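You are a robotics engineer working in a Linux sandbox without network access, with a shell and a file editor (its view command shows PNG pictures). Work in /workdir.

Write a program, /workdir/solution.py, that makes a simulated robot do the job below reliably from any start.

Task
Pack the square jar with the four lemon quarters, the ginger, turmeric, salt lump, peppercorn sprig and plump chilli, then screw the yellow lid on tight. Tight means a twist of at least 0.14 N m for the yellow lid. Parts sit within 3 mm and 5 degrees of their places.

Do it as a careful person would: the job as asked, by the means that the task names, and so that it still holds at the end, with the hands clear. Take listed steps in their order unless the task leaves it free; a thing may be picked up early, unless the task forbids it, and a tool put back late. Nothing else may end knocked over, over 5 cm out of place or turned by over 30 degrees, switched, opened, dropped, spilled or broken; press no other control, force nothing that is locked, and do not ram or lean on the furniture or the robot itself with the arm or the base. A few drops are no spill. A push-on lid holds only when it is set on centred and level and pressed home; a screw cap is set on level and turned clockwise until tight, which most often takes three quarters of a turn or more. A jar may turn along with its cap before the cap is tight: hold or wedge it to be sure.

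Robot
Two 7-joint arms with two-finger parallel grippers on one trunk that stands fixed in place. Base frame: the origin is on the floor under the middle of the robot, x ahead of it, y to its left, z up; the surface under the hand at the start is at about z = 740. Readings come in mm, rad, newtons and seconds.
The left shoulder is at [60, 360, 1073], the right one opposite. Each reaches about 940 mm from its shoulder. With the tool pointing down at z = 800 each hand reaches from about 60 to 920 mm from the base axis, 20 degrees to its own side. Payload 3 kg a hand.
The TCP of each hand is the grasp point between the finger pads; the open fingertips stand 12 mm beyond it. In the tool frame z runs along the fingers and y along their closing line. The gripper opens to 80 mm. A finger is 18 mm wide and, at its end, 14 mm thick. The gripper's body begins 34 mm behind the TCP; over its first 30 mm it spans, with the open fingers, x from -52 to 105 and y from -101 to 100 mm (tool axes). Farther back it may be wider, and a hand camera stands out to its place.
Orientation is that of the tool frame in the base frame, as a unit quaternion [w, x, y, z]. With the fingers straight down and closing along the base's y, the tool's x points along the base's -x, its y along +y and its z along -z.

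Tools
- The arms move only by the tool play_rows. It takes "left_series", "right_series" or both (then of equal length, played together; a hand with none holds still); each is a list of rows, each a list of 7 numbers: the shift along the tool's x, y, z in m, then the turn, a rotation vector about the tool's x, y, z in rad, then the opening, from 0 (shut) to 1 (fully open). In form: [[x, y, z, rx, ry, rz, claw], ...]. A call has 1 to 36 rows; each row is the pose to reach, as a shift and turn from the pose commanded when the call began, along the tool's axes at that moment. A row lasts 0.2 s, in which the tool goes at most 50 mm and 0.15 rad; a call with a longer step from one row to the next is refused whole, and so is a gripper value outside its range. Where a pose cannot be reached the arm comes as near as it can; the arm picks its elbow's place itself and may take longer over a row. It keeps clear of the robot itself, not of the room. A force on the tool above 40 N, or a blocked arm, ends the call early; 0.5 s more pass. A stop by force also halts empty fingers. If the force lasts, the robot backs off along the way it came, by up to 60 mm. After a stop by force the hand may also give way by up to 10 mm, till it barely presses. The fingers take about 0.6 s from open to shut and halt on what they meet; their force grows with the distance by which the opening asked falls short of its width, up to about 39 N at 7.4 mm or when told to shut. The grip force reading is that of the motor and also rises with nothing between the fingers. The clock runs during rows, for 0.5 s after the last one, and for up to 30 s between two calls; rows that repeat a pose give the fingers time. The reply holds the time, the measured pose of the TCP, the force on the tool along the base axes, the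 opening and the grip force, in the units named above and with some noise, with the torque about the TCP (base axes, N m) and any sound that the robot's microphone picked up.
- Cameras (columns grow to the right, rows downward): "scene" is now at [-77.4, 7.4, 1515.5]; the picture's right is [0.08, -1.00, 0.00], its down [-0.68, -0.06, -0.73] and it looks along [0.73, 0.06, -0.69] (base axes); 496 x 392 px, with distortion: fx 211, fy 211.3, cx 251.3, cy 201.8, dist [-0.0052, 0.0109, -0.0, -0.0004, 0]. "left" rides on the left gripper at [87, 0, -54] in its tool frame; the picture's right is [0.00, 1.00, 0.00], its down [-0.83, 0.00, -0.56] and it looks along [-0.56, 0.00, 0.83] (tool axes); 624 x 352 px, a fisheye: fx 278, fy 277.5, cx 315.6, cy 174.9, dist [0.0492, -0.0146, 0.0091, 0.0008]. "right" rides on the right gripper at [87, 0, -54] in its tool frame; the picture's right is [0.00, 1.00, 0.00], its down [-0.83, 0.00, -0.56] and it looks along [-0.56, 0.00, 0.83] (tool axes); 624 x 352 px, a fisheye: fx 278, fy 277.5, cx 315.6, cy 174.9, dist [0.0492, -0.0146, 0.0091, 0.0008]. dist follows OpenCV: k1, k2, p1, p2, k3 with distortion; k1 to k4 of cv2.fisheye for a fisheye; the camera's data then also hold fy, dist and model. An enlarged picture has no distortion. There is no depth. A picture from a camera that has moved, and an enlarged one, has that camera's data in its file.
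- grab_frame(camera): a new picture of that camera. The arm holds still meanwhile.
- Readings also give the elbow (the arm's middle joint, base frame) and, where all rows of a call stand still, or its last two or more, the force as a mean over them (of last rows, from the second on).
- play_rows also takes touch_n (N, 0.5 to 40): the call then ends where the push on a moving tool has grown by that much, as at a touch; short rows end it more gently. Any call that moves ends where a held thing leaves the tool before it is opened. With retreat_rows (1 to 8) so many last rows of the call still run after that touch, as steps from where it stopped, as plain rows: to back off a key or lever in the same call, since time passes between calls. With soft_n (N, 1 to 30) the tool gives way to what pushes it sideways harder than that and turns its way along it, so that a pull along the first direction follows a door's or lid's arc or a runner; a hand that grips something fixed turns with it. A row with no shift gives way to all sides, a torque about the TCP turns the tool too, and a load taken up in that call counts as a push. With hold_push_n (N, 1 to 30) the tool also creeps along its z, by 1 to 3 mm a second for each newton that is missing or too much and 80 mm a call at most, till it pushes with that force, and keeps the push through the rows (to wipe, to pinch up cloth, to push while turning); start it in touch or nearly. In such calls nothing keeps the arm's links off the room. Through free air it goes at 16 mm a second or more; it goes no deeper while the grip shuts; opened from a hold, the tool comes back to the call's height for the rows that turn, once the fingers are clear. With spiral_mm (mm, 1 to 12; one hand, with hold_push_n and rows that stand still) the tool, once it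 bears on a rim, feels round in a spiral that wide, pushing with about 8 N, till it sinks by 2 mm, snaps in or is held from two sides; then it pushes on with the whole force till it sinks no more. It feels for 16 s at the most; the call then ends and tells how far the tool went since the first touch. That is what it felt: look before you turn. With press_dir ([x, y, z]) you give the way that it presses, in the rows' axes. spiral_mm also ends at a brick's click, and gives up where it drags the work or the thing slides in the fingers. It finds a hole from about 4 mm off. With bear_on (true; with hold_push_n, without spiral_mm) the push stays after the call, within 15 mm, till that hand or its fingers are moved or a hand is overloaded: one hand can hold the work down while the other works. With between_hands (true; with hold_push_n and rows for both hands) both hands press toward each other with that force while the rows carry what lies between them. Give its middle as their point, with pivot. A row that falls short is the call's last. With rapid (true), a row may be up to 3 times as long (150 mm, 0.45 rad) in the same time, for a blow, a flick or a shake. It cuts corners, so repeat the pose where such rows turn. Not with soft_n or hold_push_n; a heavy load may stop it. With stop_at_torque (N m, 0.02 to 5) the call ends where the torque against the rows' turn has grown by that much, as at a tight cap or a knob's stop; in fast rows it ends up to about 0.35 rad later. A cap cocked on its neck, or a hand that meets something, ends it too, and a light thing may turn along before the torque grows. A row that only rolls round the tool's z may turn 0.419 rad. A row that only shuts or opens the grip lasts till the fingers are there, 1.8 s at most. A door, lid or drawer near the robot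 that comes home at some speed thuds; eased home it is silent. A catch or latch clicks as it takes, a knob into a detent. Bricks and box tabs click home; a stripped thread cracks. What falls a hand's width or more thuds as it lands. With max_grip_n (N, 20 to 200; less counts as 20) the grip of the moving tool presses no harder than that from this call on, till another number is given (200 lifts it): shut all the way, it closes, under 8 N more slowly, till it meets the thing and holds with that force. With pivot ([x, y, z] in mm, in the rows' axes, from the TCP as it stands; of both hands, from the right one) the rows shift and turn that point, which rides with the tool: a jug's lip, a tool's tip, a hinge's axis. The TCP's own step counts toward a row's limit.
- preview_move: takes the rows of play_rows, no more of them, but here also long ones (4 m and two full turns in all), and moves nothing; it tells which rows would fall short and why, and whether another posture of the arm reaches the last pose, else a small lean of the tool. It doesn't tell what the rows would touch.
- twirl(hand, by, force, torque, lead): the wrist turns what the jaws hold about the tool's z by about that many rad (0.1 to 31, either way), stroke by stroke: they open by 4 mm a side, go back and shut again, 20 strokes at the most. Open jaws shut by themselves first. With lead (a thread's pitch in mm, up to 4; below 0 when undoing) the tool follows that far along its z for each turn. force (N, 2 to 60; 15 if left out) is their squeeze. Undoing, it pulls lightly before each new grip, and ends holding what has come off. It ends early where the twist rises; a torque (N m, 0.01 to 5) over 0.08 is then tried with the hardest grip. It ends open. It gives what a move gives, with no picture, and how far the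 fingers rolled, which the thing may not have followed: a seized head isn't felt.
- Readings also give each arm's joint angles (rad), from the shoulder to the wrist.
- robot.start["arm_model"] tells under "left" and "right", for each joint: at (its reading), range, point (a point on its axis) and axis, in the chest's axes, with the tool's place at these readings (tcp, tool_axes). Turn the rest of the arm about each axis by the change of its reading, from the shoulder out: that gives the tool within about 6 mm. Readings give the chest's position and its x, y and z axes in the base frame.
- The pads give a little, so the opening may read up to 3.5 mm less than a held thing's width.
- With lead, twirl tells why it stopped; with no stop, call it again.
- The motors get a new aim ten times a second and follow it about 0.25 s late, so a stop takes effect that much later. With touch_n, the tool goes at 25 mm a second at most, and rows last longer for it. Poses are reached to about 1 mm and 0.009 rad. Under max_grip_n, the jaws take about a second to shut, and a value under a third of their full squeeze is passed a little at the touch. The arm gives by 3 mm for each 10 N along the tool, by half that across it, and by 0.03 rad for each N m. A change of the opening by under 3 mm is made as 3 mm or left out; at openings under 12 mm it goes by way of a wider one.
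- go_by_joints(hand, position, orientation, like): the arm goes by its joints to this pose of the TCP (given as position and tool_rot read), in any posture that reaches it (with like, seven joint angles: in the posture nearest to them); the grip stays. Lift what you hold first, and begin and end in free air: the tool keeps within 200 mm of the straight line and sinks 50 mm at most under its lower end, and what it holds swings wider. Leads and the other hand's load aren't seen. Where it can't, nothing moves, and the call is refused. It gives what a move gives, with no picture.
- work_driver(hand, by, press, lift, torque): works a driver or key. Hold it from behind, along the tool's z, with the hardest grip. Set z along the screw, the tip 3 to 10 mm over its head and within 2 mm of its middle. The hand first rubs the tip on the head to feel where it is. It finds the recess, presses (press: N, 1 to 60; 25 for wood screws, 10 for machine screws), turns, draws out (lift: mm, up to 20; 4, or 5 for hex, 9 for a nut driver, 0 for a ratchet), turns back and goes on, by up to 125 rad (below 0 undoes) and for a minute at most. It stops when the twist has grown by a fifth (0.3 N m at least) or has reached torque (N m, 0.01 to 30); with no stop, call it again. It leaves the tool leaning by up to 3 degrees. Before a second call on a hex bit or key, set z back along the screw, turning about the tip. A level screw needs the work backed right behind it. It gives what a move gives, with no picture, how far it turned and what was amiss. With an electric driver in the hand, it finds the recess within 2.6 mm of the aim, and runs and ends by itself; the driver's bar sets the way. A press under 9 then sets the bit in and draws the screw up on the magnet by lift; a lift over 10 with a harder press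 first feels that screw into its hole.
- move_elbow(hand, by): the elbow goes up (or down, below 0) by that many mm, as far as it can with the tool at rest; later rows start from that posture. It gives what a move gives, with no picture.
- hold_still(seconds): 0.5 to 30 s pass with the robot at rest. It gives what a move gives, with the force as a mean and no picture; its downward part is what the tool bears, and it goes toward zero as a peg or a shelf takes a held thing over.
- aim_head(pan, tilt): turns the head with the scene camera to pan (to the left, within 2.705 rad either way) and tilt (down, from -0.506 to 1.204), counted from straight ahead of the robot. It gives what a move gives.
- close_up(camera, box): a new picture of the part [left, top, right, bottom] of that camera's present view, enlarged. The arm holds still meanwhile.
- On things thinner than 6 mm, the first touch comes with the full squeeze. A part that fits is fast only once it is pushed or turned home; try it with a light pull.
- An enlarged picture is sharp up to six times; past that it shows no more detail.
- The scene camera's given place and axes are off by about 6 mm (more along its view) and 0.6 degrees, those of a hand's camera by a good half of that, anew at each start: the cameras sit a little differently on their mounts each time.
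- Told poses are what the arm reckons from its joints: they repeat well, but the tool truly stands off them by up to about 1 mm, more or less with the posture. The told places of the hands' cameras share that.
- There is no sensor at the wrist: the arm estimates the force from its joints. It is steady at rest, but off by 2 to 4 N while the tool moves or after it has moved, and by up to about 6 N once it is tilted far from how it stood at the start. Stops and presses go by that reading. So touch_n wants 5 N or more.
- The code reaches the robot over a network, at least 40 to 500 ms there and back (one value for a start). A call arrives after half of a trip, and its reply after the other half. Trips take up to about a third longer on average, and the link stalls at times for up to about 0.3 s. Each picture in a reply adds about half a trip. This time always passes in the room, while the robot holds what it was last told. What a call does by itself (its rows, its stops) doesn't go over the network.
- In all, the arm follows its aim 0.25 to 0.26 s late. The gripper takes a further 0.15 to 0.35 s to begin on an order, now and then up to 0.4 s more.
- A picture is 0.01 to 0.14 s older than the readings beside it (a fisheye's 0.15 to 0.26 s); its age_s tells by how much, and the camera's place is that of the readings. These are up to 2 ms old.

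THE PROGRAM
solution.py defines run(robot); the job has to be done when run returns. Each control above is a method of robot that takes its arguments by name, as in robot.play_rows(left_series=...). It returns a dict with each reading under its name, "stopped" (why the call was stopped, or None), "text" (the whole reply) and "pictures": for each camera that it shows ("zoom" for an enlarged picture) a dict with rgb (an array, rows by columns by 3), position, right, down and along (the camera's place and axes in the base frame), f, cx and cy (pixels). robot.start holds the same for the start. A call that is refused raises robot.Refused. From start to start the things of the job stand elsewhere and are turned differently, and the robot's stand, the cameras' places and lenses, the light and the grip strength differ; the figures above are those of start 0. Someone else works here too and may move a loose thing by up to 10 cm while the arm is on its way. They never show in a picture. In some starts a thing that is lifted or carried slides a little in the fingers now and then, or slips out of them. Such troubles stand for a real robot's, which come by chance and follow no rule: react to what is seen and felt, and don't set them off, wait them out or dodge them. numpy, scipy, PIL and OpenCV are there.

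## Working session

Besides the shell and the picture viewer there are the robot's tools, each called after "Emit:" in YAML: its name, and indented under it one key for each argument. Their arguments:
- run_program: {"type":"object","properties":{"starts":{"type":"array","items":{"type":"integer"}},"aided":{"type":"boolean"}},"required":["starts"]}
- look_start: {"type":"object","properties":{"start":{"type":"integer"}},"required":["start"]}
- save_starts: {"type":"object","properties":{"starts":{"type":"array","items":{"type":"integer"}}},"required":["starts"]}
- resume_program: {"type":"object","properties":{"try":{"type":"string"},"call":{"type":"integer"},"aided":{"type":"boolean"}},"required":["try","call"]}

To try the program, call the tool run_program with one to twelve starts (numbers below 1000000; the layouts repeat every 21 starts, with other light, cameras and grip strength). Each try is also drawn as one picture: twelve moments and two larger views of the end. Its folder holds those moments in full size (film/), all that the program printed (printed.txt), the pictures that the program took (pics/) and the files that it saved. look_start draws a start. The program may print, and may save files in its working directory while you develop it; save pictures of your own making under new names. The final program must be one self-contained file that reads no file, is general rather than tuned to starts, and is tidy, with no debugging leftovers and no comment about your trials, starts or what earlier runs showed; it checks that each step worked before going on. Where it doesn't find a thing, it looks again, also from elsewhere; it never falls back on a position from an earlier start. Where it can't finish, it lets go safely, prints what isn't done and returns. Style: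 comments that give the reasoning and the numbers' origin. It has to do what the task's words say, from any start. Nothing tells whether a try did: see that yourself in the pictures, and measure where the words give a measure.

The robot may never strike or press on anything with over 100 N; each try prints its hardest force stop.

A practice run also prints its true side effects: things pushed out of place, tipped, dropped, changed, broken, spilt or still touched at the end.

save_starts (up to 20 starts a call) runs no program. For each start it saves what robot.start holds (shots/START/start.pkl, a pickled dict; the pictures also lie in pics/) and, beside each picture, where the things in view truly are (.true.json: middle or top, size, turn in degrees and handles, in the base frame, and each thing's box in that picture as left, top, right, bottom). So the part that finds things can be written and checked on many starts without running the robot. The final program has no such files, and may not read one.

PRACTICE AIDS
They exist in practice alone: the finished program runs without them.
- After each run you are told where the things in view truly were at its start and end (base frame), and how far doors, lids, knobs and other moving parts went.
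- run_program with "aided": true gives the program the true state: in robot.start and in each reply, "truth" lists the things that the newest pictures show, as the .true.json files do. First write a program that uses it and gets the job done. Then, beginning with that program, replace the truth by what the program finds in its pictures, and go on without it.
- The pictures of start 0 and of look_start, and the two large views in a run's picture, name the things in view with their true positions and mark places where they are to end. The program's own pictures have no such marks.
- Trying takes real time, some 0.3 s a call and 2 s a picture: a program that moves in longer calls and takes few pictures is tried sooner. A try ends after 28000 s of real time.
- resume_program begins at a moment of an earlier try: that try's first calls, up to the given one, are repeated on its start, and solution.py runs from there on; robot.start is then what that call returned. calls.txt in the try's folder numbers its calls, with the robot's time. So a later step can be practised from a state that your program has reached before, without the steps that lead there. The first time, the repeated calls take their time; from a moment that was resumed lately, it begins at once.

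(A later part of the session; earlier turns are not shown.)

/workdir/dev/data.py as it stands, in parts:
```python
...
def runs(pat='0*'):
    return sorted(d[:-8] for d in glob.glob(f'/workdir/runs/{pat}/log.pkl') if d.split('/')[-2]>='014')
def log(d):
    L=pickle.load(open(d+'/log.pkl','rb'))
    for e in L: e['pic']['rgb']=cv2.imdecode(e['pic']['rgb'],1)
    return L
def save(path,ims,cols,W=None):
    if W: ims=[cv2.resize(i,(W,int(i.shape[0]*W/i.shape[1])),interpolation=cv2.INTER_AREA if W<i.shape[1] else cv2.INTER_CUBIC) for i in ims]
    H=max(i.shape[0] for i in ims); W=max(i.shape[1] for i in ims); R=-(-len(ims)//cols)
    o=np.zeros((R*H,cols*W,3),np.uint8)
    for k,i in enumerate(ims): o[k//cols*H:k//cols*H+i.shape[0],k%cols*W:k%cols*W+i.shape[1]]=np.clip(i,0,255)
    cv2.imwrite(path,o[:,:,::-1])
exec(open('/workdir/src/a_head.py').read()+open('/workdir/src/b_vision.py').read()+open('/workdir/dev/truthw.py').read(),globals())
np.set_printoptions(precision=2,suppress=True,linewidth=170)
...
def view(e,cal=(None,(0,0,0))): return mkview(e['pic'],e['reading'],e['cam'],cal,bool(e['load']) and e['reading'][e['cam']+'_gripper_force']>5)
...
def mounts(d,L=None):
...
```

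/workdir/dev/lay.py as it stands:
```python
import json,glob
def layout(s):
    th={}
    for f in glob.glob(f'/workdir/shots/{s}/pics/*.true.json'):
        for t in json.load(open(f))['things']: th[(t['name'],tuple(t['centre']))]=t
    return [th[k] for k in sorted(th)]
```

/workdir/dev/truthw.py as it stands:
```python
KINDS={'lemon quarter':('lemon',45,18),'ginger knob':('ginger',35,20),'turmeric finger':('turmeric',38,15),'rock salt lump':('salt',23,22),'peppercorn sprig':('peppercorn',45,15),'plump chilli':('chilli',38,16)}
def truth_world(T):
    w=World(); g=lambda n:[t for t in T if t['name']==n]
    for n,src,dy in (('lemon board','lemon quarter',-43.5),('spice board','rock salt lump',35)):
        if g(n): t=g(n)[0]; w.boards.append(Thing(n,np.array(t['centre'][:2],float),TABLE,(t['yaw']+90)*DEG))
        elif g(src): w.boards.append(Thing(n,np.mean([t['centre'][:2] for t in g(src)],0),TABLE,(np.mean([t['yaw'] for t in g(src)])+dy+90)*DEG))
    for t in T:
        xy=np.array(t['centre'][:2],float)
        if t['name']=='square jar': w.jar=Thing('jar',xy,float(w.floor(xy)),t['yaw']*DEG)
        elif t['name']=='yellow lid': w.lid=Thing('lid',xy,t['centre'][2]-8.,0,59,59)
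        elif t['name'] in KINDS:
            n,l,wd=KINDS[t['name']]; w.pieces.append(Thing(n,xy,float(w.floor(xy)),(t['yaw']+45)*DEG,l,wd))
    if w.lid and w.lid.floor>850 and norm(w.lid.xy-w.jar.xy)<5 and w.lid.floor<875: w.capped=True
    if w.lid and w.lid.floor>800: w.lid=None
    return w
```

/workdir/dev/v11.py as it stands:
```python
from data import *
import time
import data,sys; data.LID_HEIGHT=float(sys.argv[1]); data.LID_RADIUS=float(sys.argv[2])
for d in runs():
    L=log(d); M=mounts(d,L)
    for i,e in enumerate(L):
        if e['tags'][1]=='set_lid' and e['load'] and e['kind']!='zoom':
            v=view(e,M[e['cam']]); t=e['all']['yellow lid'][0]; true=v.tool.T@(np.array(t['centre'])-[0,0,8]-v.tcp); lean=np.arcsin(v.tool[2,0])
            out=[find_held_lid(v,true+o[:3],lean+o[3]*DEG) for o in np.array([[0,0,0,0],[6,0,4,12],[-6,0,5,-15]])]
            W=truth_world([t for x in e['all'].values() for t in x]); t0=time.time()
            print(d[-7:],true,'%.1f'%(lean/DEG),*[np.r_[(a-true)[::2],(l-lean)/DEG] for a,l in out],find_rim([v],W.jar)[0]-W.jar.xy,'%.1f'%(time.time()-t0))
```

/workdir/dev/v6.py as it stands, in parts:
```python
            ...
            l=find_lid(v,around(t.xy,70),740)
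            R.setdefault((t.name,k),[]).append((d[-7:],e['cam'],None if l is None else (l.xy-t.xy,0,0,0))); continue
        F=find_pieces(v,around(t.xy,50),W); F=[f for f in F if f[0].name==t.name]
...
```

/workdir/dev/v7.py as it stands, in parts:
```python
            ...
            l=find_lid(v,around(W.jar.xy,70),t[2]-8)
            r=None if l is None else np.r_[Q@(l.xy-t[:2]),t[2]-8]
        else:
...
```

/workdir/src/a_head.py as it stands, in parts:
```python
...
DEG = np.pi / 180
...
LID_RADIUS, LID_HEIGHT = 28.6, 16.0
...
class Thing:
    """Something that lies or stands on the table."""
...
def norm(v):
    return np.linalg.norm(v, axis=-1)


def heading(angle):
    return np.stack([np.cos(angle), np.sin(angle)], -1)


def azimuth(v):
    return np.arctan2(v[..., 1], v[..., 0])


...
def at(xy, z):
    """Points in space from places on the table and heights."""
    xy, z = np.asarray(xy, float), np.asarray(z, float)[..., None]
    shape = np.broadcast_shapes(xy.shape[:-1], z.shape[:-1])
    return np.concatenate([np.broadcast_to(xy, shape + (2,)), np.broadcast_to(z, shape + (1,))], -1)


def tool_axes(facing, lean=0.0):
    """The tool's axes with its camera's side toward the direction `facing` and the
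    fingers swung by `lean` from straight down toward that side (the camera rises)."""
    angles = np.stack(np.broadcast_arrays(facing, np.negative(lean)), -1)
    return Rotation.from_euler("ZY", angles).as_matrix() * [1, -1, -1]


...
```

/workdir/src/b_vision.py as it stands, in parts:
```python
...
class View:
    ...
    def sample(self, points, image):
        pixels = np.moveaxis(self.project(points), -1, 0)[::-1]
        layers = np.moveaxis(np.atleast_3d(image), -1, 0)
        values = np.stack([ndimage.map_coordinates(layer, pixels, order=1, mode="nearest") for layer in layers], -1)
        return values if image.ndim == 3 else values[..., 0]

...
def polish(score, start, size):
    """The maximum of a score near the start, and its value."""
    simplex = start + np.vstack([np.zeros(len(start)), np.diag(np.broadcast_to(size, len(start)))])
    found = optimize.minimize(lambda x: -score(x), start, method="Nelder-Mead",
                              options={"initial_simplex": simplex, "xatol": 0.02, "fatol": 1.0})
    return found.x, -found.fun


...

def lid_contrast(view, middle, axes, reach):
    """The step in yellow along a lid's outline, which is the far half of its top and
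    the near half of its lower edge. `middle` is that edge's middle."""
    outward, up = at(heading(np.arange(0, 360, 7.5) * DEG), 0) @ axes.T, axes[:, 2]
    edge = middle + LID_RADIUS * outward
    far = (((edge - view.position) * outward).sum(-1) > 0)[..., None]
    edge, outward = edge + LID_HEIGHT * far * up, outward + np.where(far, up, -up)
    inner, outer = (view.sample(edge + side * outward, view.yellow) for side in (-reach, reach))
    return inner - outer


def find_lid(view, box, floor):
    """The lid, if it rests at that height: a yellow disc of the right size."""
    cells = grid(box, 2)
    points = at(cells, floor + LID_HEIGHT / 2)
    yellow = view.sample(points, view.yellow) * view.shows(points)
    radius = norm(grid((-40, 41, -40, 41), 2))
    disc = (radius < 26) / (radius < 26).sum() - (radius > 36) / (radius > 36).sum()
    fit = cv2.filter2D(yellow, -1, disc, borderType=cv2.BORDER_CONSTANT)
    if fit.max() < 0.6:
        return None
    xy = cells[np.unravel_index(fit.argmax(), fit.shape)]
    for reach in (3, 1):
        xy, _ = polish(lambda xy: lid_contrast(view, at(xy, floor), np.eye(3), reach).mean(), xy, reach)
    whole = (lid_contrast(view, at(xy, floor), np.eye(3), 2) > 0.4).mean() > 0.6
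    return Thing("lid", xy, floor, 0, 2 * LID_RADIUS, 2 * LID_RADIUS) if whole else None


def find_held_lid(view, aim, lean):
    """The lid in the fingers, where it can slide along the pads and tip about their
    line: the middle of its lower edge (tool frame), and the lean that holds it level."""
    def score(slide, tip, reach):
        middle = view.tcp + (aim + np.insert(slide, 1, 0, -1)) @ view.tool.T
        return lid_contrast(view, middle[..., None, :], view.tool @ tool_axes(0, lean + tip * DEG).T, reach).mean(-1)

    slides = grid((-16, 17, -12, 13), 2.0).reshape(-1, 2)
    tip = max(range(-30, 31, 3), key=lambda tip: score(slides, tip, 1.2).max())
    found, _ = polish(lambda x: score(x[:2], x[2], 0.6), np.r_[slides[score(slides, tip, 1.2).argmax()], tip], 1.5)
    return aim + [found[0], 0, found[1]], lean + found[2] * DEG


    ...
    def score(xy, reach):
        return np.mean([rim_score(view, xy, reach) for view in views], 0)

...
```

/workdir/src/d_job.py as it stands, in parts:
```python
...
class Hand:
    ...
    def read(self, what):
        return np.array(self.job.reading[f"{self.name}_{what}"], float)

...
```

View /tmp/a.png

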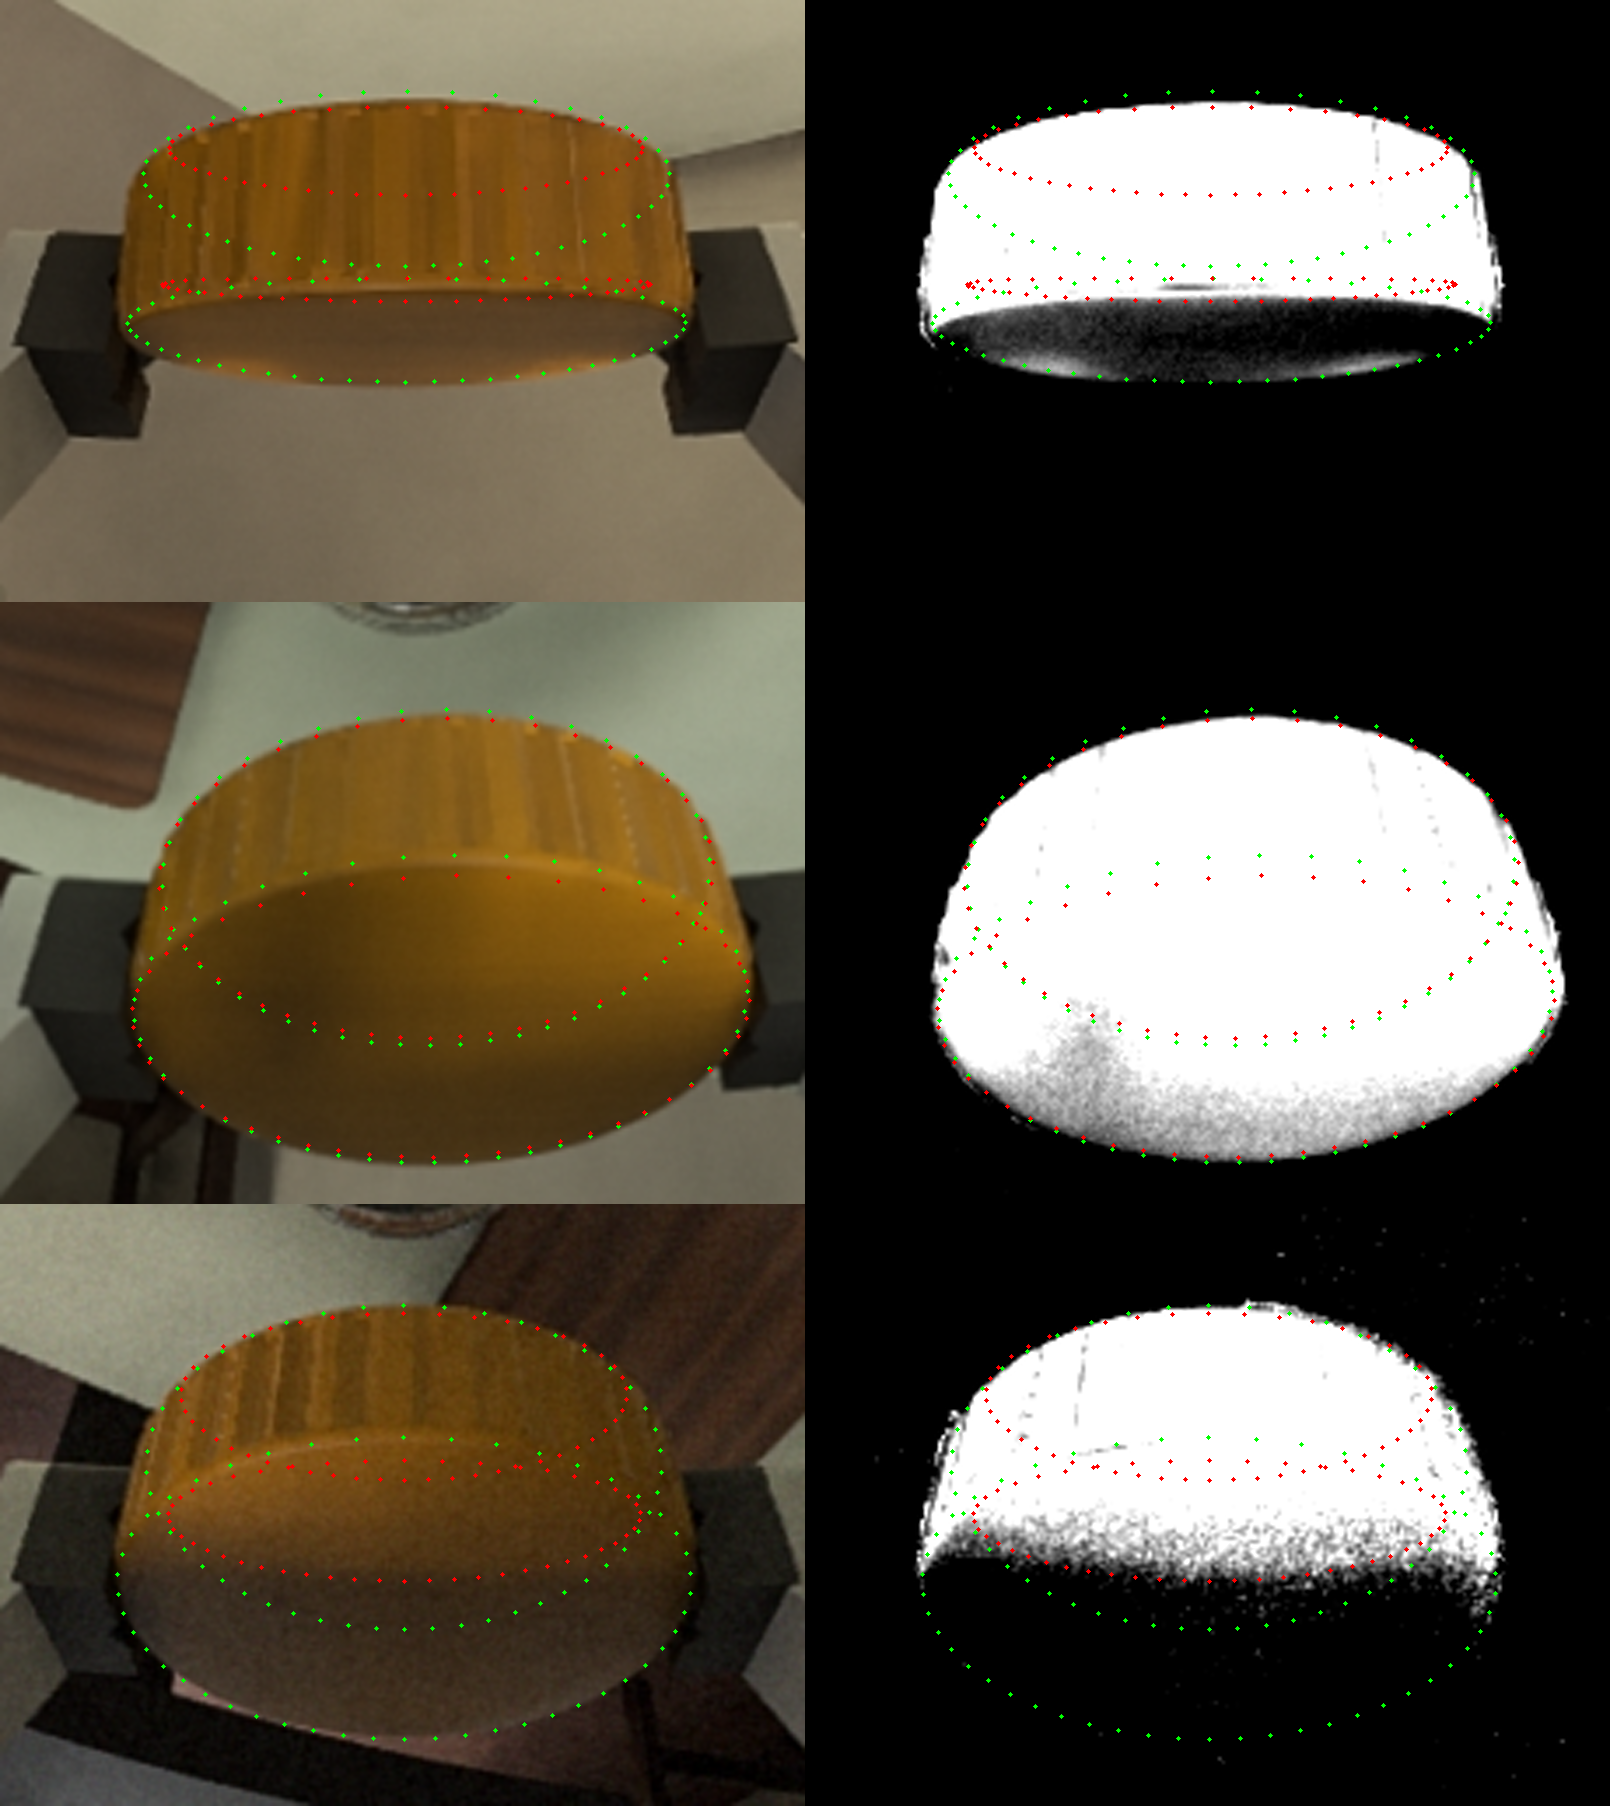

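```bash
cd /workdir; python - <<'E'
s=open('src/b_vision.py').read()
a=s.index('def lid_contrast'); b=s.index('def find_lid')
s=s[:a]+'''def lid_score(view, middle, axes, reach):
    """How well a lid's outline shows, its lower edge being round `middle`. Its wall is
    always yellow; its top may mirror the room, so at the far edge any step counts."""
    eye = ((view.position - middle) @ axes)[..., None, :2]
    toward, half = azimuth(eye), np.arccos(LID_RADIUS / np.maximum(norm(eye), LID_RADIUS))
    fan = np.linspace(-1, 1, 20)

    def step(image, angles, height, tilt):
        outward = heading(toward + angles)
        inner, outer = (view.sample(middle[..., None, :] + at((LID_RADIUS + side) * outward, height + side * tilt) @ axes.T, image)
                        for side in (-reach, reach))
        return inner - outer

    near = step(view.yellow, fan * half, 0, -1)
    sides = step(view.yellow, np.sign(fan) * half, np.abs(fan) * LID_HEIGHT, 0)
    far = np.tanh(norm(step(view.logs, np.pi + fan * (np.pi - half), LID_HEIGHT, 1)) / 0.6)
    return (near + sides / 2 + far).mean(-1) / 2.5


'''+s[b:]
s=s.replace('''        xy, _ = polish(lambda xy: lid_contrast(view, at(xy, floor), np.eye(3), reach).mean(), xy, reach)
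    whole = (lid_contrast(view, at(xy, floor), np.eye(3), 2) > 0.4).mean() > 0.6
    return Thing("lid", xy, floor, 0, 2 * LID_RADIUS, 2 * LID_RADIUS) if whole else None''','''        xy, score = polish(lambda xy: lid_score(view, at(xy, floor), np.eye(3), reach), xy, reach)
    return Thing("lid", xy, floor, score, 2 * LID_RADIUS, 2 * LID_RADIUS) if score > 0.4 else None''')
s=s.replace("return lid_contrast(view, middle[..., None, :], view.tool @ tool_axes(0, lean + tip * DEG).T, reach).mean(-1)","return lid_score(view, middle, view.tool @ tool_axes(0, lean + tip * DEG).T, reach)")
s=s.replace("score(x[:2], x[2], 0.6)","score(x[:2], x[2], 0.4)")
open('src/b_vision.py','w').write(s)
E
cd dev; python v11.py 16 28.6; python v11.py 15.5 28.8; sed -i 's/l.xy-t\[:2\]),t\[2\]-8/l.xy-t[:2]),l.angle/' v7.py; python v7.py; sed -i 's/(l.xy-t.xy,0,0,0)/(l.xy-t.xy,l.angle,0,0)/' v6.py; python v6.py | grep lid
```

```text
_start0 [ 1.29  0.27 14.29] -0.2 [ 0.53 -1.1  -1.55] [ 0.53 -1.1  -1.55] [ 0.53 -1.09 -1.58] [-0.61  0.24] 0.1
_start1 [-0.05  0.03 14.1 ] 0.2 [-0.31 -0.52 -0.48] [-0.31 -0.52 -0.48] [-0.26 -0.54 -0.73] [ 0.28 -1.4 ] 0.2
start16 [ 6.81  0.2  15.91] -23.9 [ 0.97 -1.63 -1.16] [ 0.97 -1.63 -1.16] [ 1.01 -1.67 -1.18] [ 0.62 -0.69] 0.1
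_start2 [-0.02 -0.11 12.7 ] -0.1 [ 1.25 -1.47 -2.27] [ 1.25 -1.47 -2.27] [ 1.25 -1.47 -2.27] [-0.5  -0.32] 0.1
_start3 [ 0.48 -0.16 15.  ] -0.0 [ 0.12 -0.61 -0.62] [ 0.12 -0.61 -0.62] [ 1.07 -1.28 -2.31] [-0.52 -1.53] 0.1
_start4 [ 4.21 -0.67 14.74] -12.2 [ 0.73 -1.11 -1.36] [ 0.73 -1.11 -1.36] [ 0.9  -1.23 -1.49] [-0.16  1.45] 0.2
_start5 [-0.09 -0.13 12.6 ] 0.3 [ 1.01 -0.61 -0.64] [ 1.01 -0.61 -0.64] [ 1.18 -1.31  0.41] [ 0.59 -1.22] 0.2
_start7 [-1.3   0.22 15.3 ] -0.1 [ 0.38 -0.99 -0.28] [ 0.38 -0.99 -0.28] [ 0.38 -0.98 -0.29] [-0.26 -0.1 ] 0.1
_start8 [ 4.41 -0.03 16.24] -12.1 [ 0.66 -1.64 -1.56] [ 0.66 -1.64 -1.56] [ 0.66 -1.63 -1.54] [0.64 0.27] 0.1
_start0 [ 1.29  0.27 14.29] -0.2 [-0.02 -0.91 -1.04] [-0.02 -0.91 -1.04] [ 0.95 -0.38  2.91] [-0.61  0.24] 0.2
_start1 [-0.05  0.03 14.1 ] 0.2 [ 1.46 -2.26 -2.47] [ 1.46 -2.26 -2.47] [-0.04 -0.89 -1.35] [ 0.28 -1.4 ] 0.2
start16 [ 6.81  0.2  15.91] -23.9 [ 0.46 -1.67 -0.65] [ 0.46 -1.67 -0.65] [ 0.39 -1.61 -0.59] [ 0.62 -0.69] 0.1
_start2 [-0.02 -0.11 12.7 ] -0.1 [ 0.73 -1.44 -1.43] [ 0.73 -1.44 -1.43] [ 0.72 -1.44 -1.41] [-0.5  -0.32] 0.1
_start3 [ 0.48 -0.16 15.  ] -0.0 [-0.64 -0.39  0.62] [-0.64 -0.39  0.62] [-0.64 -0.4   0.65] [-0.52 -1.53] 0.1
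_start4 [ 4.21 -0.67 14.74] -12.2 [-1.06 -0.08  0.65] [-1.06 -0.08  0.65] [-1.06 -0.07  0.66] [-0.16  1.45] 0.2
_start5 [-0.09 -0.13 12.6 ] 0.3 [ 0.51 -0.63 -0.14] [ 0.51 -0.63 -0.14] [ 0.67 -0.87 -0.78] [ 0.59 -1.22] 0.2
_start7 [-1.3   0.22 15.3 ] -0.1 [ 0.07 -1.11  0.15] [ 0.07 -1.11  0.15] [ 0.1  -1.14  0.1 ] [-0.26 -0.1 ] 0.1
_start8 [ 4.41 -0.03 16.24] -12.1 [ 0.23 -1.77 -1.21] [ 0.23 -1.77 -1.21] [ 0.22 -1.78 -1.2 ] [0.64 0.27] 0.1
('drop_in', 'hi', '', False, True) 90 miss [('_start4', 30)] median [-0.17  0.58  0.61] sd [4.36 0.66 0.06] min [-1.53 -0.95  0.35] max [40.91  2.31  0.69]
('drop_in', 'lo', '', False, True) 90 miss [('_start0', 13), ('_start0', 25), ('_start0', 37), ('_start0', 43), ('_start0', 49), ('_start0', 55), ('_start1', 13), ('_start1', 25)] median [-2.96  0.71  0.35] sd [12.14 23.67  0.06] min [-15.09  -2.47   0.23] max [ 53.15 208.21   0.51]
('move_jar', 'hi', '', False, False) 3 miss [] median [-0.13  0.41  0.75] sd [0.64 0.85 0.02] min [-0.81 -0.98  0.73] max [0.75 1.05 0.77]
('screw', 'hi', 'left', True, False) 18 miss [] median [0.27 0.1  0.89] sd [0.54 0.6  0.02] min [-0.13 -1.24  0.84] max [1.97 1.06 0.93]
('screw', 'hi', 'right', True, False) 8 miss [('_start0', 71)] median [0.63 0.39 0.74] sd [0.35 0.4  0.11] min [ 0.08 -0.39  0.5 ] max [1.14 1.06 0.88]
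('set_lid', 'hi', '', False, True) 9 miss [] median [ 0.28 -0.04  0.74] sd [0.73 0.74 0.09] min [-0.88 -1.35  0.54] max [1.59 0.95 0.82]
('set_lid', 'hi', '', True, False) 9 miss [] median [0.68 0.16 0.92] sd [0.61 0.75 0.03] min [-1.09 -0.64  0.85] max [0.92 1.71 0.98]
[('drop_in', 'hi', '', False, True), ('drop_in', 'lo', '', False, True), ('move_jar', 'hi', '', False, False), ('set_lid', 'hi', '', False, True)]
('lid', 'hi') 9 miss [('start16', 'left')] mean [0.12 0.   0.76 0.   0.  ] sd [1.18 0.59 0.04 0.   0.  ] max [3.04 1.29 0.8  0.   0.  ]
('lid', 'lo') 9 miss [] mean [-0.7   0.03  0.94  0.    0.  ] sd [0.54 0.46 0.04 0.   0.  ] max [1.5  0.87 0.97 0.   0.  ]
```

```bash
cd /workdir/dev; cat > v12.py <<'E'
from data import *
ims=[]
for d in runs():
    if d[-7:] not in('start16','_start4','_start0'): continue
    L=log(d); M=mounts(d,L)
    for i,e in enumerate(L):
        if (d[-7:]=='start16' and e['tags'][1]=='fetch' and L[i+2]['tags'][1]=='set_lid') or (d[-7:],i) in(('_start4',30),('_start0',71)):
            v=view(e,M[e['cam']]); print(d,i,v.tcp,e['all']['yellow lid'][0]['centre'])
            G=np.stack(np.meshgrid(np.arange(624),np.arange(352)),-1)
            ims+=[v.picture['rgb'],np.dstack([v.yellow*255]*3)]
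save('/tmp/a.png',ims,2)
E
python v12.py
```

```text
/workdir/runs/014_start0 71 [751.2 111.8 963.2] [751.0, 125.0, 867.0]
/workdir/runs/015_start16 64 [692.8 107.8 963.1] [693.0, 108.0, 748.0]
/workdir/runs/015_start16 65 [693.5 108.4 811.6] [693.0, 108.0, 748.0]
/workdir/runs/015_start4 30 [704.2 156.5 962.8] [660.0, 147.0, 748.0]
```

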